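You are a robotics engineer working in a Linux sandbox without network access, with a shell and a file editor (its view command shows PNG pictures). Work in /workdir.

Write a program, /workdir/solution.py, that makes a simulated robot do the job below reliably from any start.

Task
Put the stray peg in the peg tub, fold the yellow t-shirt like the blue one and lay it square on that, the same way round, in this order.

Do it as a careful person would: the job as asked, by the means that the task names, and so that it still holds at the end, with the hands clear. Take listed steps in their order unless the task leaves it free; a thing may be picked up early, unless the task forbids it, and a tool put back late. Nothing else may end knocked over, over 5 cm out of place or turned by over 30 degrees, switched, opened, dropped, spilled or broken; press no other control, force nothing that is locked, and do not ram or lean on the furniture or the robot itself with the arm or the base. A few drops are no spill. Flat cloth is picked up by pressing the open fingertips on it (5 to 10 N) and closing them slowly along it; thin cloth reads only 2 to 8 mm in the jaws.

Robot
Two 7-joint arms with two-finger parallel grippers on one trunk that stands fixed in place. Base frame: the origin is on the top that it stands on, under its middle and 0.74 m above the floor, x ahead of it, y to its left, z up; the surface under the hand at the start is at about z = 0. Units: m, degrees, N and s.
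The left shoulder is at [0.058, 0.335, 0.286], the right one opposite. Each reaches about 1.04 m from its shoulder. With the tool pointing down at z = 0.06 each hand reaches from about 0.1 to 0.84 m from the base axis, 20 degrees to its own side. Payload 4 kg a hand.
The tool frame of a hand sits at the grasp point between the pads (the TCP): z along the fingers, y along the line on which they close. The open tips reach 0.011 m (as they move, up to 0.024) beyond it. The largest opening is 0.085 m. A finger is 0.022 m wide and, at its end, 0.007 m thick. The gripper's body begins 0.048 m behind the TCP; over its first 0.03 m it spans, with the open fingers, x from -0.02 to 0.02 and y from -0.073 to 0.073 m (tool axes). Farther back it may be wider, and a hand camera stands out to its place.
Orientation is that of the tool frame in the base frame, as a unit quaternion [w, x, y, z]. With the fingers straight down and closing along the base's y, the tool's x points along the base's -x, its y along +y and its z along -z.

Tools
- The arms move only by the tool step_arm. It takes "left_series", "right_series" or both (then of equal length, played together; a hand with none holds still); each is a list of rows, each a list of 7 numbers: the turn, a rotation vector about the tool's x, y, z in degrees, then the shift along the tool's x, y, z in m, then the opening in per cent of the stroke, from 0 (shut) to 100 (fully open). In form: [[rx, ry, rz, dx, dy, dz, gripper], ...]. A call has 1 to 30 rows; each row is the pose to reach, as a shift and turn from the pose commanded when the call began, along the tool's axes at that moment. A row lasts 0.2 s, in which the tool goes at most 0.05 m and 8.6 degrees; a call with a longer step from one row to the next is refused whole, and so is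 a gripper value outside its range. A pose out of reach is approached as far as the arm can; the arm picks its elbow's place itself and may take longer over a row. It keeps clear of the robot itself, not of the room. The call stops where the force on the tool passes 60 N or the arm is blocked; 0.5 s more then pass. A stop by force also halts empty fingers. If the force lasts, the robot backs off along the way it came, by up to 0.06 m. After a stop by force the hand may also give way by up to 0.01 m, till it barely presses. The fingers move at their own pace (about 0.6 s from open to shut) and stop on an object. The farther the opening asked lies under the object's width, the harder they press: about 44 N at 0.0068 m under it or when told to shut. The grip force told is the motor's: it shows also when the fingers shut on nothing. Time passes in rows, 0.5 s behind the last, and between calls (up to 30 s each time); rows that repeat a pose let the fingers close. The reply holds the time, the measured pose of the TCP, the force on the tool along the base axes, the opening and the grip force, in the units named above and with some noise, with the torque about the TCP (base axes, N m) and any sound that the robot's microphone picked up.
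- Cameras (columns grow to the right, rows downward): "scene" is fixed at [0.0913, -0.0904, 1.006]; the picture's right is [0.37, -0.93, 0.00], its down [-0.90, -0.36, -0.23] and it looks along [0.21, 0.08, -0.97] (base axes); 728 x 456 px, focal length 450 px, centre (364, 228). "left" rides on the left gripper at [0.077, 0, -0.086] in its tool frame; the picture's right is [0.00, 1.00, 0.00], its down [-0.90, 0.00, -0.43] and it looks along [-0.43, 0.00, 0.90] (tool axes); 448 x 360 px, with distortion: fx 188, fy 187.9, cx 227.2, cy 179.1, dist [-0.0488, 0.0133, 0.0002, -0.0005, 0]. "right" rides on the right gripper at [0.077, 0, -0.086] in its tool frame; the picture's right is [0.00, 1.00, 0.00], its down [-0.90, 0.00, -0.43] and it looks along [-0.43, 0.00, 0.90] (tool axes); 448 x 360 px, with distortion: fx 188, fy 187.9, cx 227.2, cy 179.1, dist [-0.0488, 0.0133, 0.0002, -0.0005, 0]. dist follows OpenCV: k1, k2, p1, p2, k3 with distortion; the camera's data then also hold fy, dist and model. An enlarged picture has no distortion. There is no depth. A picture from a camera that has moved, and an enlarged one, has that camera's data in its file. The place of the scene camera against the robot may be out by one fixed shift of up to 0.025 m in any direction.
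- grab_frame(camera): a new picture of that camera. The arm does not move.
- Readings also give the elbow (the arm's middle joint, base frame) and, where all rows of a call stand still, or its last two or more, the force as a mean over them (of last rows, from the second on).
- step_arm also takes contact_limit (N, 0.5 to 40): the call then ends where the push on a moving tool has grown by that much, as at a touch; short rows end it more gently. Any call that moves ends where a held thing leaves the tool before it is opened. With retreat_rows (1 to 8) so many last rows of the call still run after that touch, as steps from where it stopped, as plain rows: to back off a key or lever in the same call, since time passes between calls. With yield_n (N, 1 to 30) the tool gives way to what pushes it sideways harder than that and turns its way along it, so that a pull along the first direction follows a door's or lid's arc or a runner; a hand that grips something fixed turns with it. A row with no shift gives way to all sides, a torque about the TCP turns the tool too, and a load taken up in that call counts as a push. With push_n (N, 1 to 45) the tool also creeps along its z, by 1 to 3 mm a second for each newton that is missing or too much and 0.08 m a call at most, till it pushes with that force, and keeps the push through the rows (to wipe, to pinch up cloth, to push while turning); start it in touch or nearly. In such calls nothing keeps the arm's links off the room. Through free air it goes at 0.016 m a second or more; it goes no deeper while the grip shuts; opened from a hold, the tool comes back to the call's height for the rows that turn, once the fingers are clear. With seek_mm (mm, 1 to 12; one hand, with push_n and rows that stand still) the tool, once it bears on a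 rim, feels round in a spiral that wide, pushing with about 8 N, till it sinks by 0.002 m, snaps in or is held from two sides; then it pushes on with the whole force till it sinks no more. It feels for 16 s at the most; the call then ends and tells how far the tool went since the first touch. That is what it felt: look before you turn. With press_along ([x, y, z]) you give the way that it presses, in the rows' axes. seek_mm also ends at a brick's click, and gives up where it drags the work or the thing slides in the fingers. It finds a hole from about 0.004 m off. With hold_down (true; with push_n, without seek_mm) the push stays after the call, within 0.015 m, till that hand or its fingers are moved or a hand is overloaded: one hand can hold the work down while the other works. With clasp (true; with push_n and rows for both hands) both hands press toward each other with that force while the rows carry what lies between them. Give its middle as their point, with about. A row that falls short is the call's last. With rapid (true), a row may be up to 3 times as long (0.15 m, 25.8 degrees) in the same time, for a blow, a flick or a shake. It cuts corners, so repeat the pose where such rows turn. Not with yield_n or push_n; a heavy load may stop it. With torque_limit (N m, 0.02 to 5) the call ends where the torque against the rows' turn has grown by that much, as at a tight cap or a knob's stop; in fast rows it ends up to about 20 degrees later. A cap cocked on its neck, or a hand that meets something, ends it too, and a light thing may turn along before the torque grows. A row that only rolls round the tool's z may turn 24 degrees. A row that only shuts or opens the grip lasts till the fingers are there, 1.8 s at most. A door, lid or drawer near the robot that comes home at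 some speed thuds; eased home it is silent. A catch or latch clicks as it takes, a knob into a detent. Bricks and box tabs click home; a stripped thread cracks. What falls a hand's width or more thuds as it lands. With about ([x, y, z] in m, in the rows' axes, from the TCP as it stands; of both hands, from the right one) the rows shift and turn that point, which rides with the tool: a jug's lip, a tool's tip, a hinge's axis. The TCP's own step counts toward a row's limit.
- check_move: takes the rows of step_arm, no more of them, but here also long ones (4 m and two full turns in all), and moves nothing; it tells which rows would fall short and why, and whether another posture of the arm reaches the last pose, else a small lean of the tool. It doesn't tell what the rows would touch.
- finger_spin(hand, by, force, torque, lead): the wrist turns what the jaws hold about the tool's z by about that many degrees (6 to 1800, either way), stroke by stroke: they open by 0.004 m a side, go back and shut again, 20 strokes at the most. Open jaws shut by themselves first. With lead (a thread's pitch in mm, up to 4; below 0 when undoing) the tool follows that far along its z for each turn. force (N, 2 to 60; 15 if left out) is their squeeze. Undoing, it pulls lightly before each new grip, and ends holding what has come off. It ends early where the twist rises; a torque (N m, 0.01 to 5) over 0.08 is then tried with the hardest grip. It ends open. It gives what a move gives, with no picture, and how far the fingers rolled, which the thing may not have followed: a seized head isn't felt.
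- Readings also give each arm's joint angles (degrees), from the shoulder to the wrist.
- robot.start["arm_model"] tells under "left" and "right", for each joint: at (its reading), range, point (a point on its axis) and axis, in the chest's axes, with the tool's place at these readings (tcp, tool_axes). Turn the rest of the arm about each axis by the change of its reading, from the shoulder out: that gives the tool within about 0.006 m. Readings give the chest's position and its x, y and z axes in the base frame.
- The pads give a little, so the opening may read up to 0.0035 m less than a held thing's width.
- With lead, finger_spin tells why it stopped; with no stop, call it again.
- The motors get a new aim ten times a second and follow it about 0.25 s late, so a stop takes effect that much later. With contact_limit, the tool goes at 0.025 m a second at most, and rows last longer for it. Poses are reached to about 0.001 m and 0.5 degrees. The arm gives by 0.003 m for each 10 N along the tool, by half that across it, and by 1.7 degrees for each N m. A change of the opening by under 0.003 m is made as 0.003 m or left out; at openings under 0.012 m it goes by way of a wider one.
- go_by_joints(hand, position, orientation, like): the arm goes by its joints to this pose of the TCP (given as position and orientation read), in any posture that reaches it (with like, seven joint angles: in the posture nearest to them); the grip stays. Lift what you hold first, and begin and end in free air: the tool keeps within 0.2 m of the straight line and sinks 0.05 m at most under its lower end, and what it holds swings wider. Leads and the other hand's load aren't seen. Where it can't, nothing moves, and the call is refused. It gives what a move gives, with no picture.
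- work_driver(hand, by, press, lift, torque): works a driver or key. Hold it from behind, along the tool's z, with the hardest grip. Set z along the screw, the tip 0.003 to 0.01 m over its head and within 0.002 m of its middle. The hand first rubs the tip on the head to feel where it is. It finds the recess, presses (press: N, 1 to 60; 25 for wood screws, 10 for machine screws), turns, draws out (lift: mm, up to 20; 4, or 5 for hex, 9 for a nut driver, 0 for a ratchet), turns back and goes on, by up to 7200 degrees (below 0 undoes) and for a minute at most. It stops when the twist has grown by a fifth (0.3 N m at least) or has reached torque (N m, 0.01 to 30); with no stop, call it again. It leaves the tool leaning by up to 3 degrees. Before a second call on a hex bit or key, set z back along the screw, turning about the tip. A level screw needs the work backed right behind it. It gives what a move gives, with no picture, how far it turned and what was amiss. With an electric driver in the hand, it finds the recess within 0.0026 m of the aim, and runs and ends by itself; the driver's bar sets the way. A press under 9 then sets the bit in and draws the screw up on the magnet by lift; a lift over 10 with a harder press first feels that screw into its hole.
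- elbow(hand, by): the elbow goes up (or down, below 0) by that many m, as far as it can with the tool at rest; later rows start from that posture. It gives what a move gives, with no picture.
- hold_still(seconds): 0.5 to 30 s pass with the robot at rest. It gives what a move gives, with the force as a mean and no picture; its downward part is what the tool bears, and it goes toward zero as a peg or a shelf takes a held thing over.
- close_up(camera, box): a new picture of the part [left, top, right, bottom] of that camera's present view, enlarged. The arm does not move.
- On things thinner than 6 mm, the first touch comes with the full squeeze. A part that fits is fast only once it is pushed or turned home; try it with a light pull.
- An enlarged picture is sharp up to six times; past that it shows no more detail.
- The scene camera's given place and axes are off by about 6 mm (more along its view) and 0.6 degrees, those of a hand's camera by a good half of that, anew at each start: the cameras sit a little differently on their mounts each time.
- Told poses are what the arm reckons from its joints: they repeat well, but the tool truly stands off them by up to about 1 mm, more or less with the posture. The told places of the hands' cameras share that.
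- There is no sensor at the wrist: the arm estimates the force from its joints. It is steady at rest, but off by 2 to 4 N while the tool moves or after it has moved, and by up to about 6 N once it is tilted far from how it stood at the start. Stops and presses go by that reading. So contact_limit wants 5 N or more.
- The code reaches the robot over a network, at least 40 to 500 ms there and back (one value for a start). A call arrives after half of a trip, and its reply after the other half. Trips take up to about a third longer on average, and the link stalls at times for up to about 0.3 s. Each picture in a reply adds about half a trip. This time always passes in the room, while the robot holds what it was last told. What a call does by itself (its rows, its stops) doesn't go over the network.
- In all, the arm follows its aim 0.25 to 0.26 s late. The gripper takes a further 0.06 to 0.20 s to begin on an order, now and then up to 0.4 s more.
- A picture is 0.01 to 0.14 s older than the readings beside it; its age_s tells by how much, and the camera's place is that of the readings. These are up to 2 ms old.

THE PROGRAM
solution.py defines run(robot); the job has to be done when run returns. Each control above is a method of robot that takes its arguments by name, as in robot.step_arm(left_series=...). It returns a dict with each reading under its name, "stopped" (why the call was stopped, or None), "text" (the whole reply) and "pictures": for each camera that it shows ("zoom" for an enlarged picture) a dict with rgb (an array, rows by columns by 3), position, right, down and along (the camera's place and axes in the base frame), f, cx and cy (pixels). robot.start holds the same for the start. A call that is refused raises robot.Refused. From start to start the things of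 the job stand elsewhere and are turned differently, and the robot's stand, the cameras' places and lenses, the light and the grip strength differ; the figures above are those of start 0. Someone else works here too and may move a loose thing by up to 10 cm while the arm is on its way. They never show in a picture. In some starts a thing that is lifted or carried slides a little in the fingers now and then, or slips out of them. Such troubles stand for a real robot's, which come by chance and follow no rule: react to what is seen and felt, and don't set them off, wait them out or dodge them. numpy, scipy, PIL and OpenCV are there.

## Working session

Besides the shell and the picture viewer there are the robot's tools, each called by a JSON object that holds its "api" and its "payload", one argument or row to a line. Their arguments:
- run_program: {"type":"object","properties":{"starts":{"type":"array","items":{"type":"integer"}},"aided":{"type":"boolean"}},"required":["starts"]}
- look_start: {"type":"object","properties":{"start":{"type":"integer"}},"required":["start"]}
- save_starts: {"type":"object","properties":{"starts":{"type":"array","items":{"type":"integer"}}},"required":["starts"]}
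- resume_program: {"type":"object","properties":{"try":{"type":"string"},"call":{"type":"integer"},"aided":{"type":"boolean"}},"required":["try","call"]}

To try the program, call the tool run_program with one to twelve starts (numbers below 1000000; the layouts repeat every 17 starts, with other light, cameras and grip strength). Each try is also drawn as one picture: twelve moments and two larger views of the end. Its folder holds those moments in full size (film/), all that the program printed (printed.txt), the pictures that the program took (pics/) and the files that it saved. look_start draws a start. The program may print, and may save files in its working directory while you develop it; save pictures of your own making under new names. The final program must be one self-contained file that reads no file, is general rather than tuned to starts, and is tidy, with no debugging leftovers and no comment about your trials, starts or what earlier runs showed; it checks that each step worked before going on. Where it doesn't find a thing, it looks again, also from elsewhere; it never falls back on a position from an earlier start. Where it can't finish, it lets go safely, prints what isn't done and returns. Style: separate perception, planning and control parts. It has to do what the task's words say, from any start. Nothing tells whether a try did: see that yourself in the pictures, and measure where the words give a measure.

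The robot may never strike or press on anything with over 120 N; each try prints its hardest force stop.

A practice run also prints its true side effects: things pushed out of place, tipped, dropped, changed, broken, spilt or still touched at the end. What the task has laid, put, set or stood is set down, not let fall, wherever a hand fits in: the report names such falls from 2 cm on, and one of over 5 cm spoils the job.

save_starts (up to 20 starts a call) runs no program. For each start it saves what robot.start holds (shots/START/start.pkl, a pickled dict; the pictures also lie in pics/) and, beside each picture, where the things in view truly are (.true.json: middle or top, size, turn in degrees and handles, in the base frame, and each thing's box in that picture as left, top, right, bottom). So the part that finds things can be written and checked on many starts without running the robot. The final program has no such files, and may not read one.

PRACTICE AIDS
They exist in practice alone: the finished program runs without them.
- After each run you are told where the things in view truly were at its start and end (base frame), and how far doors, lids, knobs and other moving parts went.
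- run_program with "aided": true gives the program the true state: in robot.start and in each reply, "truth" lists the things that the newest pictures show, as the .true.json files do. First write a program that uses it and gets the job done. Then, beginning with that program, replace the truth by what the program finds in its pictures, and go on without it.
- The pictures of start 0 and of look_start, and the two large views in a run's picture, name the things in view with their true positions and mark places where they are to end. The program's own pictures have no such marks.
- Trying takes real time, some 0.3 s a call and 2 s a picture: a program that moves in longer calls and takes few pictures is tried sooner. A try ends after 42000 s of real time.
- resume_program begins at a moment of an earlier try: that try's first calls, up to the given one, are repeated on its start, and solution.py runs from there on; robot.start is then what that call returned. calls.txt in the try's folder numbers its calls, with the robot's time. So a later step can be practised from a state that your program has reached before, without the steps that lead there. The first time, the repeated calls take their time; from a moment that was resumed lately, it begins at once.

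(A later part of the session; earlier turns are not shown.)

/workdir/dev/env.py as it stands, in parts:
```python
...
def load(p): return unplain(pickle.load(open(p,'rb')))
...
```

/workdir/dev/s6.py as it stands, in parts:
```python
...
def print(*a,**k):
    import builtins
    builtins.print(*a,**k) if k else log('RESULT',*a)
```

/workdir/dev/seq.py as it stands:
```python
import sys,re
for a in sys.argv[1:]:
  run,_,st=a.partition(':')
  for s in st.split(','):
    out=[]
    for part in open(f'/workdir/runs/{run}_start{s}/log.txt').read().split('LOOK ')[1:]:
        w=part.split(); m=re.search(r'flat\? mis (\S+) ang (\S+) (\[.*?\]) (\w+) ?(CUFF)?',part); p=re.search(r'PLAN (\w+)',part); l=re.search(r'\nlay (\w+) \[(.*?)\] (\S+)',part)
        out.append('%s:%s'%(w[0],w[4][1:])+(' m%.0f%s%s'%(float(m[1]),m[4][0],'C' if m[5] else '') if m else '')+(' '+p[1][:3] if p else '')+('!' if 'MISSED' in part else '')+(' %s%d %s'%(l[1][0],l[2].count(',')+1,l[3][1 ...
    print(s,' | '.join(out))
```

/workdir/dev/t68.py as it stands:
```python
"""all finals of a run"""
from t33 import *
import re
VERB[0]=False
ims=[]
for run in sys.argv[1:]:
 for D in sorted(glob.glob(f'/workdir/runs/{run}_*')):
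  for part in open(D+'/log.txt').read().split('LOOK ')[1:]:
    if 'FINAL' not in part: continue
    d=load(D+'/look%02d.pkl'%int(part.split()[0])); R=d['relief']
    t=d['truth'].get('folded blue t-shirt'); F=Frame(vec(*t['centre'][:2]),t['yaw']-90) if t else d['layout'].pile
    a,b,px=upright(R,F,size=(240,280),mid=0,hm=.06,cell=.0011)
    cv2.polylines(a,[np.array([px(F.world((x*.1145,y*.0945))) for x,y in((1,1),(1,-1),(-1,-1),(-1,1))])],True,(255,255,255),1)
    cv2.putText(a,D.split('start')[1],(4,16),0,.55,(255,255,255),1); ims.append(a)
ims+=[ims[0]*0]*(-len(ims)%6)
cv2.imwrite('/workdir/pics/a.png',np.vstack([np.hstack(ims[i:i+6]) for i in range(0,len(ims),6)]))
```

```bash
cd /workdir; grep -E "FINAL|RESULT" runs/053*/log.txt | cut -c10-240; grep -c ">>" runs/053*/log.txt | cut -c10- | tr '\n' ' '; cd dev; python3 t68.py 053; python3 seq.py 053:264,255
```

```text
start245/log.txt:FINAL [-0.116  0.123] 93/-75 99/-89 100/-87 100/-90 90/-80 len=0.3 wid=0.1 sid=0.2 squ=0.3 edg=0.7 wid=0.0 tur=0.1 col=0.1 smo=0.8 blue 0.0
start245/log.txt:RESULT Done: the peg is in the tub and the yellow t-shirt lies folded on the blue one.
start252/log.txt:FINAL [-0.12   0.114] 90/-81 95/-83 107/-88 109/-93 99/-91 len=0.3 wid=0.2 sid=0.4 squ=0.4 edg=0.6 wid=0.6 tur=0.0 col=0.0 smo=0.7 blue 0.0
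start252/log.txt:RESULT Done: the peg is in the tub and the yellow t-shirt lies folded on the blue one.
start255/log.txt:FINAL [-0.115  0.121] 88/-82 94/-86 97/-90 95/-90 83/-86 len=0.4 wid=0.4 sid=0.3 squ=0.2 edg=0.5 wid=0.2 tur=0.1 col=0.2 smo=0.8 blue 0.0
start255/log.txt:RESULT Done: the peg is in the tub and the yellow t-shirt lies folded on the blue one.
start256/log.txt:FINAL [-0.125  0.116] 92/-87 95/-89 103/-94 105/-99 94/-95 len=0.5 wid=0.0 sid=0.6 squ=0.2 edg=0.4 wid=0.5 tur=0.0 col=0.1 smo=0.6 blue 0.0
start256/log.txt:RESULT Done: the peg is in the tub and the yellow t-shirt lies folded on the blue one.
start257/log.txt:FINAL [-0.111  0.117] 89/-88 94/-91 102/-93 103/-93 101/-81 len=0.2 wid=0.0 sid=0.2 squ=0.3 edg=0.3 wid=0.1 tur=0.2 col=0.0 smo=0.8 blue 0.0
start257/log.txt:RESULT Done: the peg is in the tub and the yellow t-shirt lies folded on the blue one.
start258/log.txt:FINAL [-0.118  0.121] 87/-82 88/-86 91/-92 93/-96 81/-94 len=0.4 wid=0.4 sid=0.4 squ=0.2 edg=0.5 wid=0.1 tur=0.2 col=0.1 smo=0.7 blue 0.0
start258/log.txt:RESULT Done: the peg is in the tub and the yellow t-shirt lies folded on the blue one.
start262/log.txt:FINAL [-0.117  0.121] 90/-74 93/-78 100/-82 106/-79 98/-78 len=0.5 wid=0.4 sid=0.5 squ=0.3 edg=0.8 wid=0.1 tur=0.2 col=0.4 smo=0.7 blue 0.0
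start262/log.txt:RESULT Done: the peg is in the tub and the yellow t-shirt lies folded on the blue one.
start263/log.txt:FINAL [-0.124  0.116] 95/-85 101/-86 106/-89 111/-90 107/-87 len=0.5 wid=0.2 sid=0.3 squ=0.3 edg=0.6 wid=0.4 tur=0.2 col=0.2 smo=0.7 blue 0.0
start263/log.txt:RESULT Done: the peg is in the tub and the yellow t-shirt lies folded on the blue one.
start264/log.txt:FINAL [-0.128  0.112] 88/-79 114/-85 124/-94 106/-103 106/-106 len=0.3 wid=0.5 sid=0.8 squ=0.6 edg=1.1 wid=1.2 tur=0.5 col=0.5 smo=0.6 blue 0.0
start264/log.txt:FINAL [-0.117  0.12 ] 92/-82 92/-85 104/-90 106/-95 89/-95 len=0.3 wid=0.4 sid=1.0 squ=0.2 edg=0.4 wid=0.4 tur=0.1 col=0.3 smo=0.6 blue 0.0
start264/log.txt:FINAL [-0.127  0.118] 91/-84 94/-87 103/-93 107/-98 107/-99 len=0.6 wid=0.2 sid=0.6 squ=0.3 edg=0.5 wid=0.6 tur=0.0 col=0.2 smo=0.7 blue 0.0
start264/log.txt:RESULT Done: the peg is in the tub and the yellow t-shirt lies folded on the blue one.
start265/log.txt:FINAL [-0.114  0.121] 92/-90 94/-93 102/-98 105/-102 94/-102 len=0.3 wid=0.2 sid=0.5 squ=0.2 edg=0.4 wid=0.6 tur=0.0 col=0.2 smo=0.6 blue 0.0
start265/log.txt:RESULT Done: the peg is in the tub and the yellow t-shirt lies folded on the blue one.
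start266/log.txt:FINAL [-0.117  0.12 ] 85/-92 89/-94 97/-97 98/-100 97/-99 len=0.4 wid=0.1 sid=0.4 squ=0.2 edg=0.3 wid=0.2 tur=0.1 col=0.3 smo=0.7 blue 0.0
start266/log.txt:RESULT Done: the peg is in the tub and the yellow t-shirt lies folded on the blue one.
start279/log.txt:FINAL [-0.124  0.116] 87/-86 93/-87 104/-90 105/-95 79/-93 len=0.4 wid=0.3 sid=0.8 squ=0.4 edg=0.4 wid=0.3 tur=0.2 col=0.0 smo=0.7 blue 0.0
start279/log.txt:RESULT Done: the peg is in the tub and the yellow t-shirt lies folded on the blue one.
start245/log.txt:4 start252/log.txt:0 start255/log.txt:2 start256/log.txt:1 start257/log.txt:0 start258/log.txt:4 start262/log.txt:0 start263/log.txt:0 start264/log.txt:1 start265/log.txt:0 start266/log.txt:2 start279/log.txt:1 264 1:.23 m22dC cor c1 .0 | 2:.32 m21u cor c2 .43 | 3:.63 m17dC cor c2 .41 | 4:.71 m11d hem h2 .30 | 5:.95 m4uC sle s2 .47 | 6:.72 m13d tur t2 .30 | 7:.64 m14uC hem h2 .30 | 8:.97 m4d mov | 9:.71 mov | 10:.49 mov | 11:.25 mov | 12:.33 | 13:.33 m16uC cor! | 14:.32 m16uC cor c2 .22 | 15:.35 m19uC cor c2 .42 | 16:.7 m12d cor c2 .50 | 17:.61 m15d cor c2 .48 | 18:.71 m13dC hem h2 .30 | 19:.96 m3uC sle s2 .46 | 20:.7 m13d tur t2 .30 | 21:.58 m16uC hem h2 .30 | 22:.94 m3d mov | 23:.73 mov | 24:.52 mov | 25:.27 mov | 26:.3 | 27:.3 m17uC cor c2 .22 | 28:.41 m18uC cor c2 .37 | 29:.59 m17d cor! | 30:.59 m17d cor c2 .47 | 31:.58 m16d cor c2 .40 | 32:.7 m19u hem h2 .30 | 33:.96 m4d mov | 34:.73 mov | 35:.51 mov | 36:.27 mov | 37:.3
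255 1:.23 m24uC cor! c2 .35 | 2:.65 m15uC cor c2 .50 | 3:.63 m16d cor c2 .31 | 4:.68 m13uC cor c2 .47 | 5:.68 m12d hem h2 .30 | 6:.97 m4u tur t2 .30 | 7:.61 m15uC hem h2 .30 | 8:.98 m5d mov | 9:.73 mov | 10:.5 mov | 11:.25 mov >> | 12:.28
```

View /workdir/pics/a.png

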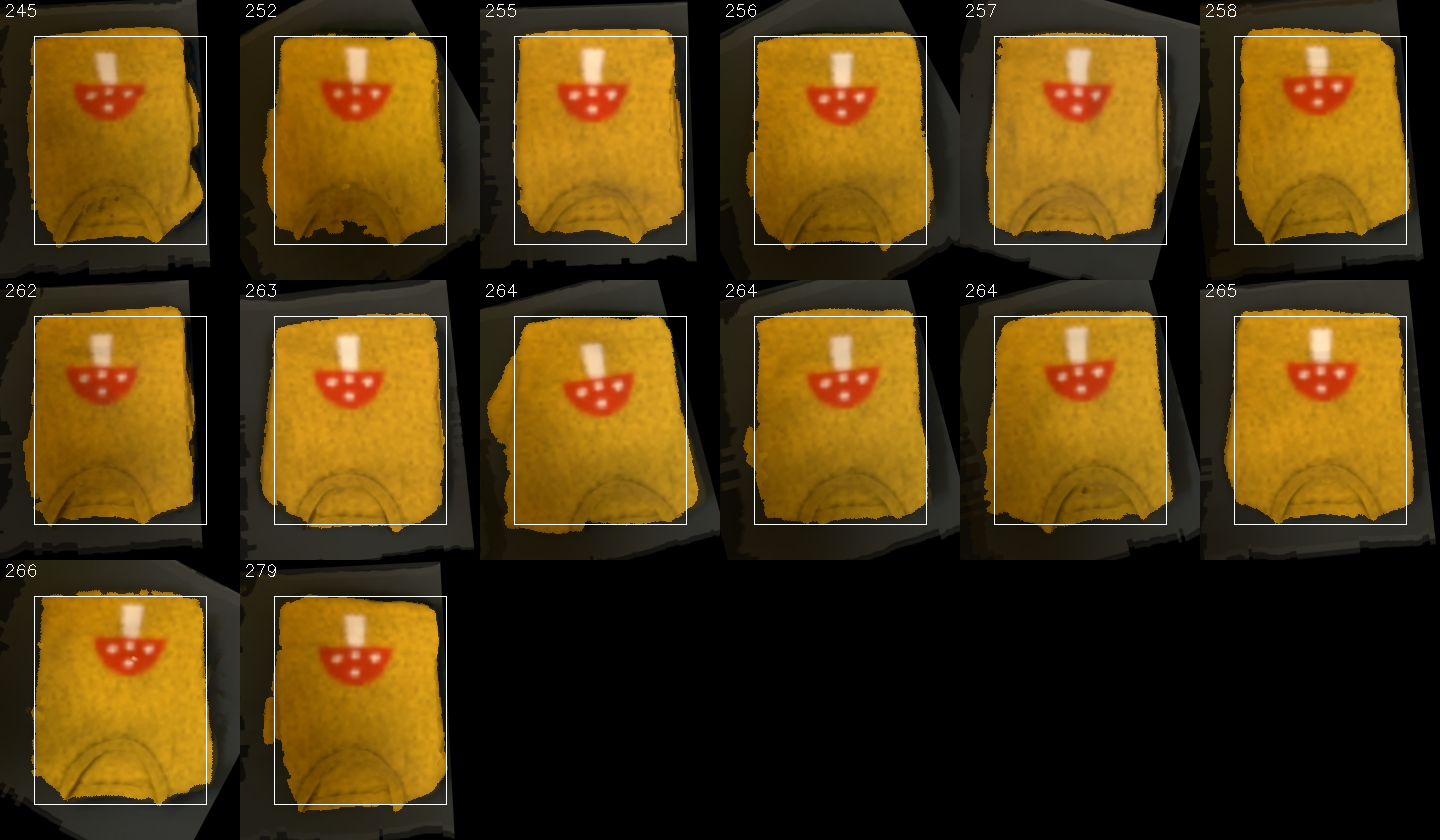

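```bash
cd /workdir; grep ">>" runs/053*/log.txt | cut -c15-200; sed -n '1,22p' runs/053_start266/log.txt | cut -c1-220; cd dev; python3 - <<'EOF'
from env import *
for f in sorted(glob.glob('/workdir/runs/053_start266/look*.pkl')):
    t=load(f)['truth'].get('stray peg'); print(f[-6:-4],t and (t['centre'],t.get('turn_deg',t.get('turn'))))
EOF
```

```text
245/log.txt:    >> ['stopped in row 3 (left hand): the held thing left the tool; the commanded pose is now the measured one'] [[32.8, 14.9, 10.3, 137.6, -7.1, 31.5, -111.0], [53.7, 49.2,
245/log.txt:    >> ['left hand out of reach, approached as far as the arm can: row 1 (row 1: the arm would meet the other arm; short by 0.018 m and 0.0 degrees)'] [[47.6, 15.9, -22.4, 12
245/log.txt:    >> ['left hand out of reach, approached as far as the arm can: row 1 (row 1: the arm would meet the other arm; short by 0.014 m and 0.0 degrees)'] [[47.3, 15.7, -22.3, 12
245/log.txt:    >> ['left hand out of reach, approached as far as the arm can: row 1 (row 1: the arm would meet the other arm; short by 0.014 m and 0.0 degrees)'] [[47.3, 15.8, -22.3, 12
255/log.txt:    >> ['heard: thud', 'stopped in row 6 (right hand): the held thing left the tool; the commanded pose is now the measured one'] [[25.9, 29.7, -17.1, 107.2, 10.5, 50.0, 0.0]
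255/log.txt:    >> ['right hand out of reach, approached as far as the arm can: row 6 (row 6: joint 4 at its end (1 is at the shoulder); short by 0.012 m and 0.0 degrees)'] [[-8.2, 36.8,
256/log.txt:    >> ['left hand out of reach, approached as far as the arm can: row 1 (row 1: the arm would meet the other arm; short by 0.006 m and 0.0 degrees)'] [[112.0, 20.0, 64.0, 12
258/log.txt:    >> ['left hand out of reach, approached as far as the arm can: row 1 (row 1: the arm would meet the other arm; short by 0.009 m and 0.0 degrees)'] [[51.4, 17.8, -11.5, 11
258/log.txt:    >> ['left hand out of reach, approached as far as the arm can: row 1 (row 1: the arm would meet the other arm; short by 0.009 m and 0.0 degrees)'] [[51.4, 17.8, -11.5, 11
258/log.txt:    >> ['left hand out of reach, approached as far as the arm can: row 1 (row 1: the arm would meet the other arm; short by 0.009 m and 0.0 degrees)'] [[51.4, 17.8, -11.5, 11
258/log.txt:    >> ['right hand out of reach, approached as far as the arm can: row 6 (row 6: joint 4 at its end (1 is at the shoulder); short by 0.013 m and 0.0 degrees)'] [[-8.6, 49.3,
264/log.txt:    >> ['stopped in row 10 (right hand): the held thing left the tool; the commanded pose is now the measured one'] [[6.5, 7.1, 14.6, 70.9, -1.8, 102.0, -26.3], [41.0, 17.3, 
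266/log.txt:    >> ['stopped in row 1 (right hand): the held thing left the tool; the commanded pose is now the measured one'] [[2.8, 42.8, -43.5, 99.5, 16.6, 63.9, 27.6]]
266/log.txt:    >> ['right hand out of reach, approached as far as the arm can: row 5 (row 5: joint 4 at its end (1 is at the shoulder); short by 0.006 m and 0.0 degrees)'] [[-17.8, 51.5
279/log.txt:    >> ['right hand out of reach, approached as far as the arm can: row 6 (row 6: joint 4 at its end (1 is at the shoulder); short by 0.013 m and 0.0 degrees)'] [[-8.4, 46.8,
  [3.5 2s] | l [0.4  0.29 0.42] s-90 l[0. 0.] d[-0. -0. -1.] g85.3 F[-1.6, 0.2, 0.4] e0.33 | r [ 0.4   -0.09   0.421] s90 l[0. 0.] d[-0.  0.  1.] g85.3 F[-0.4, -1.3, 0.2] e-0.22
  [8.2 7s] | l [0.42 0.25 0.5 ] s0 l[6. 0.] d[-0.  0. -1.] g85.3 F[-0.9, 0.3, 0.7] e0.32 | r [ 0.4  -0.05  0.5 ] s0 l[8. 0.] d[-0.  0. -0.] g85.3 F[0.7, -2.5, 0.1] e-0.16
  straighten right [81.8, 23.0, 72.2, 54.4, -21.2, 108.6, -21.3] [34.8, 16.4, -14.7, 52.5, 10.8, 106.0, -45.3]
  [13.1 10s] | r [ 0.4  -0.05  0.5 ] s0 l[8. 0.] d[-0.  0. -1.] g85.3 F[0.3, -1.8, -0.1] e-0.27
calib [(0, 2, 52), (0, 3, 39), (0, 4, 67), (0, 5, 14), (0, 8, 34), (0, 9, 13), (1, 2, 7), (1, 3, 31), (1, 4, 9), (1, 5, 21), (1, 9, 11), (2, 3, 49), (2, 4, 60), (2, 5, 21), (2, 6, 11), (3, 4, 29), (3, 5, 36), (3, 6, 8), 
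layout Layout(table=Box(origin=array([0.215 , 0.1185]), angle=0.0, size=array([0.63 , 1.209]), top=0.0), tub=Box(origin=array([ 0.34532687, -0.09986545]), angle=np.float64(78.69007110595703), size=array([0.13361335, 0.09
  [20.5 31s] | l [0.28  0.211 0.46 ] s0 l[-2.  0.] d[-0.  1.  0.] g85.3 F[-1.9, -0.6, 0.4] e0.36 | r [ 0.28 -0.09  0.46] s0 l[-2.  0.] d[-0.  0. -0.] g85.3 F[1.7, -0.3, 0.7] e-0.32
   cand 0.07 [ 0.103 -0.005] [0.075 0.021] 0.2 1.0 1.0 0.19
   cand 0.1 [ 0.104 -0.005] [0.074 0.02 ] 0.21 1.0 1.0 0.2
   cand 0.13 [ 0.104 -0.005] [0.071 0.018] 0.21 1.0 1.0 0.2
peg Box(origin=array([ 0.10366646, -0.00546738]), angle=79.24938379789347, size=array([0.07137678, 0.0183759 ]), top=0.01) Pose(p=array([ 0.10366646, -0.00546738,  0.026     ]), side=np.float64(79.24938379789347), lean=a
  [25.6 39s] | r [0.139 0.049 0.144] s79 l[-16. -24.] d[-0. -0.  0.] g50.4 F[1.1, 0.4, 0.4] e-0.09 | l [0.42  0.499 0.419] s0 l[0. 0.] d[ 0. -1. -1.] g85.3 F[-1.2, -0.2, 0.3] e0.33
   cand 0.07 [ 0.103 -0.007] [0.078 0.018] 0.2 1.0 1.0 0.19
   cand 0.1 [ 0.103 -0.007] [0.076 0.017] 0.2 1.0 1.0 0.19
   cand 0.13 [ 0.103 -0.009] [0.07  0.016] 0.21 1.0 1.0 0.2
  [29.7 43s] | r [ 0.102 -0.009  0.028] s80 l[-16. -24.] d[-0.  0.  0.] g0.0 F[0.6, 1.5, 0.6] e-0.06
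  [31.5 44s] | r [ 0.102 -0.008  0.029] s80 l[-16. -24.] d[-1.  0.  1.] g28.0 F[-0.6, 1.0, 3.4] e-0.06
  [32.7 45s] | r [ 0.2   -0.008  0.17 ] s80 l[-16. -24.] d[-0.  1.  0.] g28.0 F[0.1, 2.0, -0.6] e-0.15
  [36.5 47s] | l [0.28  0.21  0.461] s0 l[-2.  0.] d[ 0. -0.  1.] g85.3 F[-1.1, 0.5, 1.0] e0.36 | r [ 0.28 -0.09  0.46] s0 l[-2.  0.] d[-0. -0. -0.] g85.3 F[0.1, 0.0, 0.7] e-0.32
   cand 0.07 [ 0.073 -0.076] [0.076 0.022] 0.2 1.0 1.0 0.18
   cand 0.1 [ 0.073 -0.076] [0.073 0.021] 0.21 1.0 1.0 0.19
   cand 0.13 [ 0.073 -0.077] [0.071 0.019] 0.21 1.0 1.0 0.2
01 ([0.33, -0.121, 0.01], None)
02 ([0.33, -0.121, 0.01], None)
03 ([0.33, -0.121, 0.01], None)
04 ([0.33, -0.121, 0.01], None)
05 ([0.33, -0.121, 0.01], None)
06 ([0.33, -0.121, 0.01], None)
07 ([0.33, -0.121, 0.01], None)
08 ([0.33, -0.121, 0.01], None)
09 ([0.33, -0.121, 0.01], None)
10 ([0.33, -0.121, 0.01], None)
```

```bash
cd /workdir; sed -n '23,60p' runs/053_start266/log.txt | grep -v cand | awk '/^LOOK/{exit}1' | cut -c1-250; echo; awk '/^LOOK/{exit}NR>5' runs/053_start255/log.txt | grep -v cand | cut -c1-200
```

```text
peg Box(origin=array([ 0.07337495, -0.07662509]), angle=78.8421546041654, size=array([0.07063094, 0.01856211]), top=0.01) Pose(p=array([ 0.07337495, -0.07662509,  0.026     ]), side=np.float64(78.84215460416539), lean=array([-20.,   0.]), gap=0.034) 
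  [41.1 55s] | r [ 0.12  -0.077  0.153] s79 l[-20.   0.] d[ 0. -0.  0.] g50.4 F[1.2, 0.7, 2.6] e-0.29 | l [0.42  0.501 0.419] s0 l[0. 0.] d[-0.  1. -1.] g85.3 F[-1.0, 0.2, 0.0] e0.32
  [45.0 58s] | r [ 0.072 -0.077  0.029] s78 l[-20.   0.] d[-0. -0.  0.] g12.7 F[2.6, 1.0, 4.4] e-0.17
  [46.2 60s] | r [ 0.072 -0.077  0.11 ] s78 l[-20.   0.] d[-0.  0. -0.] g12.7 F[1.2, 1.5, 0.7] e-0.25
  [48.6 62s] | r [ 0.346 -0.1    0.129] s79 l[-20.  -0.] d[ 1. -0. -1.] g12.7 F[1.3, 1.5, 0.9] e-0.32
tub Box(origin=array([ 0.34640213, -0.0983477 ]), angle=np.float64(77.90524291992188), size=array([0.13361335, 0.094194  ]), top=0.04)
  [49.8 64s] | r [ 0.345 -0.1    0.119] s79 l[-20.  -0.] d[0. 0. 0.] g0.0 F[1.9, 1.0, 2.0] e-0.32 
    >> ['stopped in row 1 (right hand): the held thing left the tool; the commanded pose is now the measured one'] [[2.8, 42.8, -43.5, 99.5, 16.6, 63.9, 27.6]]
  [51.6 65s] | r [ 0.345 -0.1    0.119] s79 l[-20.  -0.] d[-0.  0.  0.] g28.0 F[2.1, 1.3, 2.1] e-0.32
  peg in tub 0.31
  [53.0 66s] | r [ 0.345 -0.1    0.171] s79 l[-20.  -0.] d[-0.  0.  1.] g28.0 F[2.7, 1.9, 0.1] e-0.33
  [56.4 68s] | l [0.32 0.25 0.52] s0 l[8. 0.] d[-0. -0. -0.] g85.3 F[-1.3, 0.2, 0.9] e0.37 | r [ 0.3  -0.05  0.5 ] s0 l[10.  0.] d[0. 0. 0.] g85.3 F[0.5, -1.5, -0.1] e-0.30
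  straighten right [65.4, 4.6, 10.1, 66.9, 7.6, 102.6, -53.3] [65.4, 4.6, 10.1, 66.9, 7.6, 102.6, -53.2]
  [57.5 69s] | r [ 0.3  -0.05  0.5 ] s0 l[10.  0.] d[ 0. -0.  0.] g85.3 F[0.4, -1.4, -0.2] e-0.30

  [15.3 12s] | r [ 0.4  -0.05  0.5 ] s0 l[8. 0.] d[-0. -0. -1.] g85.1 F[1.2, 3.1, -2.5] e-0.26
calib [(0, 2, 51), (0, 3, 26), (0, 4, 45), (0, 8, 19), (0, 9, 7), (1, 2, 20), (1, 3, 44), (1, 4, 18), (1, 5, 20), (1, 8, 9), (1, 9, 25), (2, 3, 39), (2, 4, 55), (2, 6, 13), (2, 9, 7), (3, 4, 62), (3, 
  [23.9 32s] | l [0.32 0.21 0.5 ] s0 l[4. 0.] d[-0.  0.  0.] g85.1 F[0.7, -0.1, -1.3] e0.35 | r [ 0.3  -0.09  0.5 ] s0 l[6. 0.] d[-0. -0. -0.] g85.1 F[0.6, 2.3, -0.9] e-0.32
layout Layout(table=Box(origin=array([0.2405, 0.1185]), angle=0.0, size=array([0.681, 1.197]), top=0.0), tub=Box(origin=array([ 0.4841226 , -0.13132077]), angle=np.float64(74.05460357666016), size=arr
  [27.1 38s] | l [0.28 0.21 0.46] s0 l[-2.  0.] d[-0.  0.  0.] g85.1 F[0.1, -0.3, -1.1] e0.35 | r [ 0.28 -0.09  0.46] s0 l[-2.  0.] d[-0. -0.  0.] g85.1 F[1.9, 1.0, -0.8] e-0.32
peg Box(origin=array([ 0.17685591, -0.02711058]), angle=-172.40184171774231, size=array([0.07067796, 0.01717313]), top=0.01) Pose(p=array([ 0.17685591, -0.02711058,  0.026     ]), side=np.float64(7.59
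  [32.9 44s] | r [ 0.191 -0.028  0.16 ] s8 l[-6.  0.] d[-0. -0.  0.] g50.4 F[1.2, 0.7, 1.0] e-0.23 | l [0.42 0.5  0.42] s0 l[0. 0.] d[-0.  0. -0.] g85.1 F[0.6, 0.0, -1.7] e0.35
  [37.3 47s] | r [ 0.175 -0.026  0.026] s8 l[-6.  0.] d[-0.  0. -0.] g12.1 F[-0.4, 2.2, -0.6] e-0.13
  [38.6 49s] | r [ 0.176 -0.026  0.11 ] s8 l[-6.  0.] d[0. 0. 0.] g12.1 F[0.1, 1.8, -1.0] e-0.20
  [41.0 51s] | r [ 0.364 -0.09   0.122] s48 l[-4. -3.] d[0. 0. 0.] g0.0 F[1.5, 1.4, -2.3] e-0.24 
    >> ['heard: thud', 'stopped in row 6 (right hand): the held thing left the tool; the commanded pose is now the measured one'] [[25.9, 29.7, -17.1, 107.2, 10.5, 50.0, 0.0]]
  [43.0 52s] | r [ 0.365 -0.09   0.122] s48 l[-4. -3.] d[0. 0. 0.] g28.1 F[1.0, 2.5, -0.8] e-0.24
  [44.5 53s] | r [ 0.484 -0.131  0.22 ] s48 l[0. 0.] d[ 0. -0.  0.] g28.1 F[0.8, 3.8, -0.8] e-0.29 | l [0.42 0.5  0.42] s0 l[0. 0.] d[ 0.  0. -0.] g85.1 F[0.8, 0.5, -1.7] e0.35
  peg in tub 0.02
  [48.4 56s] | l [0.281 0.21  0.46 ] s0 l[-2.  0.] d[1. 0. 0.] g85.1 F[1.1, -0.4, -0.6] e0.35 | r [ 0.28  -0.091  0.46 ] s0 l[-2.  0.] d[ 0. -1. -0.] g85.1 F[0.0, 2.5, -0.3] e-0.32
  straighten right [50.6, 3.2, 5.2, 75.1, -1.6, 103.0, -45.6] [50.6, 3.3, 5.2, 75.1, -1.6, 103.0, -45.6]
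  [49.8 57s] | r [ 0.28  -0.091  0.46 ] s0 l[-2.  0.] d[ 0. -1. -0.] g85.1 F[0.1, 2.4, -0.3] e-0.32
peg Box(origin=array([ 0.30879723, -0.0760408 ]), angle=-144.811391188268, size=array([0.07069551, 0.01635681]), top=0.01) Pose(p=array([ 0.30879723, -0.0760408 ,  0.026     ]), side=np.float64(35.188
  [56.2 63s] | r [ 0.313 -0.072  0.161] s35 l[-2. -2.] d[-0. -0.  0.] g50.4 F[0.5, -0.1, -1.9] e-0.24 | l [0.42 0.5  0.42] s0 l[0. 0.] d[-0. -0.  1.] g85.1 F[-0.2, 0.5, -1.0] e0.35
  [60.7 67s] | r [ 0.308 -0.075  0.026] s34 l[-2. -2.] d[ 0.  0. -0.] g12.4 F[0.9, 0.2, 1.4] e-0.16
  [62.2 69s] | r [ 0.308 -0.076  0.11 ] s34 l[-2. -2.] d[-0. -0.  0.] g12.4 F[1.2, 1.7, -1.8] e-0.21
  [64.6 71s] | r [ 0.484 -0.131  0.13 ] s74 l[-0. -3.] d[-0.  0.  0.] g12.4 F[-0.5, -0.1, -0.6] e-0.26
tub Box(origin=array([ 0.48306681, -0.13100965]), angle=np.float64(73.53998565673828), size=array([0.13321781, 0.09489421]), top=0.04)
  [66.7 74s] | r [ 0.484 -0.131  0.043] s74 l[-0. -3.] d[1. 0. 1.] g12.4 F[-0.6, 1.2, -0.3] e-0.24
  [68.6 75s] | r [ 0.483 -0.131  0.03 ] s74 l[-0. -3.] d[0. 0. 0.] g12.4 F[-1.8, 0.6, 0.8] e-0.23
  [72.2 78s] | r [ 0.483 -0.131  0.219] s74 l[-0. -3.] d[-0.  0. -1.] g28.1 F[0.5, 1.9, -0.6] e-0.28
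  peg in tub 0.26
  [77.4 82s] | l [0.32 0.25 0.52] s0 l[8. 0.] d[0. 0. 0.] g85.1 F[0.0, 0.0, -0.9] e0.35 | r [ 0.3  -0.05  0.5 ] s0 l[10.  0.] d[ 0. -0.  0.] g85.1 F[0.9, -0.3, -0.7] e-0.29
  straighten right [96.8, 5.2, 46.7, 67.6, 4.1, 102.5, -49.5] [58.4, 5.1, 2.0, 66.3, 8.5, 103.1, -54.3]
  [80.8 84s] | r [ 0.3  -0.05  0.5 ] s0 l[10.  0.] d[0. 0. 0.] g85.1 F[1.0, 1.2, -2.0] e-0.30
```

```bash
cd /workdir; for s in 245 258 256; do echo == $s; n=$(grep -n -m1 "meet the other arm; short" runs/053_start$s/log.txt | grep ">>" | cut -d: -f1); n=$(grep -n ">>.*meet the other" runs/053_start$s/log.txt | head -1 | cut -d: -f1); sed -n "$((n-5)),$((n+12))p" runs/053_start$s/log.txt | cut -c1-215; done
```

```text
== 245
  [214.0 1264s] | l [ 0.201 -0.074  0.083] s21 l[0. 0.] d[-0.  0. -0.] g45.2 F[0.6, -0.2, -1.3] e0.13 | r [ 0.462 -0.016  0.085] s21 l[0. 0.] d[-0.  0.  1.] g45.2 F[0.4, 0.0, 0.8] e-0.16
  [217.2 1289s] | l [ 0.194 -0.054  0.027] s21 l[0. 0.] d[ 1. -1.  1.] g2.9 F[1.8, -1.1, 3.8] e0.10 | r [0.455 0.005 0.026] s21 l[0. 0.] d[0. 0. 1.] g4.1 F[0.6, 1.6, 4.3] e-0.13
  [219.9 1321s] | l [0.151 0.057 0.04 ] s21 l[0. 6.] d[0. 0. 1.] g2.9 F[0.6, 0.4, 0.0] e0.13 | r [0.386 0.178 0.043] s21 l[0. 0.] d[ 0. -0.  0.] g4.1 F[1.4, 0.9, 1.1] e-0.04
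  [222.2 1350s] | l [0.144 0.073 0.102] s21 l[0. 6.] d[-0.  0.  1.] g20.9 F[1.6, -0.9, 0.3] e0.20 | r [0.379 0.195 0.106] s21 l[0. 0.] d[ 0.  0. -1.] g20.9 F[0.1, 1.8, 1.2] e-0.05
  [223.2 1356s] | l [0.188 0.073 0.157] s21 l[-0.  6.] d[0. 0. 0.] g20.9 F[1.2, 0.4, -1.5] e0.25 | r [0.38  0.195 0.17 ] s22 l[0. 0.] d[0. 0. 0.] g20.9 F[0.7, -0.6, -0.5] e-0.06 
    >> ['left hand out of reach, approached as far as the arm can: row 1 (row 1: the arm would meet the other arm; short by 0.018 m and 0.0 degrees)'] [[47.6, 15.9, -22.4, 121.9, 10.6, 49.6, -98.2], [59.9, 47.8, 3.1
  [224.1 1356s] | r [0.38  0.195 0.17 ] s22 l[0. 0.] d[ 0. -0. -0.] g20.9 F[0.9, -0.7, 0.2] e-0.06
  [224.9 1357s] | l [0.191 0.073 0.159] s22 l[0. 6.] d[0. 0. 0.] g20.9 F[1.0, -0.9, -1.3] e0.25 
    >> ['left hand out of reach, approached as far as the arm can: row 1 (row 1: the arm would meet the other arm; short by 0.014 m and 0.0 degrees)'] [[47.3, 15.7, -22.3, 121.4, 10.5, 50.2, -97.8]]
  [225.8 1358s] | l [0.191 0.073 0.159] s21 l[-0.  6.] d[0. 0. 0.] g20.9 F[1.0, -1.1, -1.8] e0.25 
    >> ['left hand out of reach, approached as far as the arm can: row 1 (row 1: the arm would meet the other arm; short by 0.014 m and 0.0 degrees)'] [[47.3, 15.8, -22.3, 121.5, 10.5, 50.2, -97.8]]
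  in turn [-0.024, -0.001]
  [228.3 1359s] | r [ 0.5   -0.219  0.381] s22 l[0. 0.] d[0. 1. 1.] g20.9 F[-1.7, 0.2, 1.8] e-0.29
  [229.2 1360s] | l [0.199 0.074 0.17 ] s21 l[0. 6.] d[-1.  1.  0.] g20.9 F[1.3, -1.2, 0.1] e0.26
  [232.3 1362s] | r [0.381 0.195 0.171] s22 l[0. 0.] d[ 1. -1.  1.] g20.9 F[-0.5, 1.3, -0.6] e-0.07
  in turn [-0.017, 0.01, -0.043, -0.024, 0.015]
  [234.8 1363s] | r [ 0.5   -0.219  0.381] s22 l[0. 0.] d[0. 1. 1.] g20.9 F[1.6, -0.3, 0.8] e-0.31
  [238.0 1366s] | l [0.299 0.264 0.48 ] s0 l[0. 0.] d[-1.  1. -0.] g85.3 F[1.4, 0.3, 0.3] e0.35
== 258
  [185.2 1097s] | l [ 0.199 -0.106  0.084] s16 l[-1. -0.] d[1. 1. 0.] g45.3 F[-0.7, 0.6, 1.0] e0.10 | r [ 0.513 -0.095  0.083] s16 l[0. 0.] d[ 0.  1. -0.] g45.3 F[-0.8, 1.4, 0.2] e-0.20
  [187.6 1115s] | l [ 0.191 -0.085  0.027] s16 l[-1. -0.] d[ 1. -0.  1.] g3.3 F[0.7, -0.7, 2.8] e0.08 | r [ 0.507 -0.073  0.026] s16 l[0. 0.] d[0. 1. 1.] g3.6 F[-0.3, -0.5, 4.8] e-0.18
  [191.7 1161s] | l [0.165 0.006 0.037] s16 l[-6.  0.] d[ 0.  1. -0.] g2.7 F[0.9, -1.1, 0.4] e0.13 | r [0.444 0.148 0.045] s16 l[0. 0.] d[0. 0. 0.] g3.6 F[0.3, -0.2, -0.1] e-0.06
  [194.1 1186s] | l [0.16  0.024 0.1  ] s16 l[-6.  0.] d[ 0.  2. -0.] g20.7 F[0.8, -1.1, 1.5] e0.19 | r [0.439 0.165 0.108] s16 l[0. 0.] d[-0. -1.  0.] g20.7 F[1.9, 2.0, 0.8] e-0.06
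  [195.9 1187s] | l [0.196 0.024 0.162] s16 l[-6.  0.] d[0. 0. 0.] g20.7 F[-0.2, -0.6, 0.1] e0.23 | r [0.439 0.165 0.17 ] s16 l[-0.  0.] d[0. 0. 0.] g20.7 F[0.6, 1.0, 0.6] e-0.08 
    >> ['left hand out of reach, approached as far as the arm can: row 1 (row 1: the arm would meet the other arm; short by 0.009 m and 0.0 degrees)'] [[51.4, 17.8, -11.5, 116.4, -2.6, 49.1, -76.5], [53.8, 49.4, 3.4
  [197.4 1188s] | r [0.439 0.165 0.17 ] s16 l[0. 0.] d[-0. -0.  0.] g20.7 F[0.5, 0.7, 0.3] e-0.07
  [198.2 1189s] | l [0.196 0.024 0.162] s16 l[-6.  0.] d[0. 0. 0.] g20.7 F[-0.3, -0.5, 0.0] e0.23 
    >> ['left hand out of reach, approached as far as the arm can: row 1 (row 1: the arm would meet the other arm; short by 0.009 m and 0.0 degrees)'] [[51.4, 17.8, -11.5, 116.4, -2.6, 49.0, -76.5]]
  [198.9 1189s] | l [0.196 0.024 0.162] s16 l[-6.  0.] d[0. 0. 0.] g20.7 F[-0.2, -0.5, -0.1] e0.23 
    >> ['left hand out of reach, approached as far as the arm can: row 1 (row 1: the arm would meet the other arm; short by 0.009 m and 0.0 degrees)'] [[51.4, 17.8, -11.5, 116.4, -2.6, 49.0, -76.5]]
  in turn [-0.009, -0.001]
  [201.2 1191s] | r [ 0.501 -0.219  0.38 ] s16 l[0. 0.] d[1. 1. 0.] g20.7 F[0.2, -0.1, 0.9] e-0.29
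  [201.9 1191s] | l [0.2   0.023 0.17 ] s16 l[-6.  0.] d[ 0.  0. -0.] g20.7 F[0.3, -0.5, 0.2] e0.24
  [204.6 1193s] | r [0.441 0.165 0.172] s16 l[0. 0.] d[ 1. -1.  2.] g20.7 F[0.8, 1.0, 0.5] e-0.08
  in turn [-0.002, -0.002, -0.008, -0.009, 0.015]
  [207.0 1195s] | r [ 0.5   -0.219  0.38 ] s16 l[0. 0.] d[-0.  1.  1.] g20.7 F[1.0, 2.3, 1.1] e-0.30
  [209.9 1197s] | l [0.279 0.212 0.5  ] s0 l[6. 0.] d[-1.  1. -0.] g85.2 F[-1.6, -1.0, 0.6] e0.38
== 256
  [231.8 1164s] | l [ 0.24  -0.066  0.084] s13 l[0. 0.] d[0. 0. 0.] g45.2 F[1.0, 0.1, 0.4] e0.14 | r [ 0.556 -0.07   0.083] s13 l[0. 0.] d[ 0. -0. -0.] g45.2 F[0.5, -0.6, 0.9] e-0.17
  [234.5 1185s] | l [ 0.236 -0.045  0.027] s13 l[0. 0.] d[ 0. -1.  1.] g2.7 F[1.0, -1.5, 3.0] e0.11 | r [ 0.552 -0.048  0.026] s13 l[0. 0.] d[ 1. -0.  1.] g2.4 F[-1.1, -3.7, 2.1] e-0.15
  [238.5 1223s] | l [0.21  0.07  0.038] s13 l[0. 6.] d[ 0.  0. -0.] g2.4 F[1.1, 0.8, 0.1] e0.15 | r [0.496 0.195 0.045] s13 l[0. 0.] d[-0.  0. -0.] g2.4 F[0.1, 0.2, -0.8] e-0.03
  [242.5 1256s] | l [0.206 0.087 0.101] s13 l[0. 6.] d[0. 0. 0.] g21.6 F[0.6, 1.0, 0.2] e0.20 | r [0.493 0.213 0.106] s13 l[0. 0.] d[ 0.  0. -1.] g21.3 F[-1.5, -1.1, -0.8] e-0.02
  [245.6 1258s] | l [0.205 0.086 0.164] s13 l[-0.  6.] d[0. 0. 0.] g21.6 F[-0.2, 0.3, -0.3] e0.19 | r [0.493 0.212 0.169] s13 l[2. 2.] d[0. 0. 0.] g21.3 F[0.5, -0.3, -0.5] e-0.04 
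    >> ['left hand out of reach, approached as far as the arm can: row 1 (row 1: the arm would meet the other arm; short by 0.006 m and 0.0 degrees)'] [[112.0, 20.0, 64.0, 124.2, -17.9, 52.8, -49.7], [54.1, 59.8, 10
  [247.4 1259s] | r [0.492 0.213 0.171] s13 l[2. 2.] d[-1.  1.  1.] g21.3 F[1.9, -1.1, -1.4] e-0.04
  [248.4 1260s] | l [0.207 0.088 0.17 ] s13 l[0. 6.] d[1. 1. 0.] g21.6 F[-0.1, 0.8, -1.1] e0.19
  [252.4 1262s] | l [0.278 0.242 0.501] s0 l[10.  0.] d[-2. -1.  1.] g85.2 F[-0.7, 0.0, 0.7] e0.51 | r [ 0.281 -0.057  0.5  ] s0 l[10.  0.] d[ 1. -0.  0.] g85.2 F[0.9, -0.5, -1.5] e-0.31
  straighten left [119.2, -30.3, 35.6, 84.9, 30.9, 116.7, -72.7] [81.9, -20.1, 28.1, 84.8, 18.6, 106.4, -48.3]
  [255.1 1264s] | l [0.28  0.243 0.5  ] s0 l[10.  0.] d[ 0. -0.  0.] g85.2 F[-0.1, 1.4, 1.8] e0.47
  straighten right [72.8, 2.4, 15.2, 69.3, 8.0, 102.9, -55.7] [59.1, 2.7, 0.2, 68.9, 8.8, 103.1, -56.7]
  [256.8 1265s] | r [ 0.28  -0.057  0.5  ] s0 l[10.  0.] d[0. 0. 0.] g85.2 F[1.6, -1.1, -1.5] e-0.31
LOOK 7 area 0.072 open 0.51 floor [ 0.0005  0.0036 -0.0036]
STRIP [-0.434  0.005] 83/-91 90/-92 90/-89 90/-88 88/-89 87/-87 86/-85 83/-83 wid=0.2 sid=0.2 hem=0.2
PLAN move {'left': ([0.17, 0.168], -102, [6.0, 18.0]), 'right': ([0.203, 0.027], -52, [-12.0, 18.0])} [] 0 1.58
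  [270.5 1282s] | l [0.163 0.15  0.08 ] s-102 l[ 6. 18.] d[-0.  0. -1.] g45.2 F[1.6, 1.2, 0.4] e0.14 | r [0.216 0.009 0.079] s-52 l[-12.  18.] d[ 1. -0. -0.] g45.2 F[2.8, -0.1, 0.7] e-0.21
  [273.1 1308s] | l [0.191 0.164 0.029] s-102 l[ 6. 18.] d[-0.  0.  3.] g4.4 F[-2.0, 0.4, 10.8] e0.09 | r [0.22  0.041 0.03 ] s-52 l[-12.  18.] d[-1. -0.  4.] g4.1 F[-0.8, -3.6, 11.6] e-0.17
```

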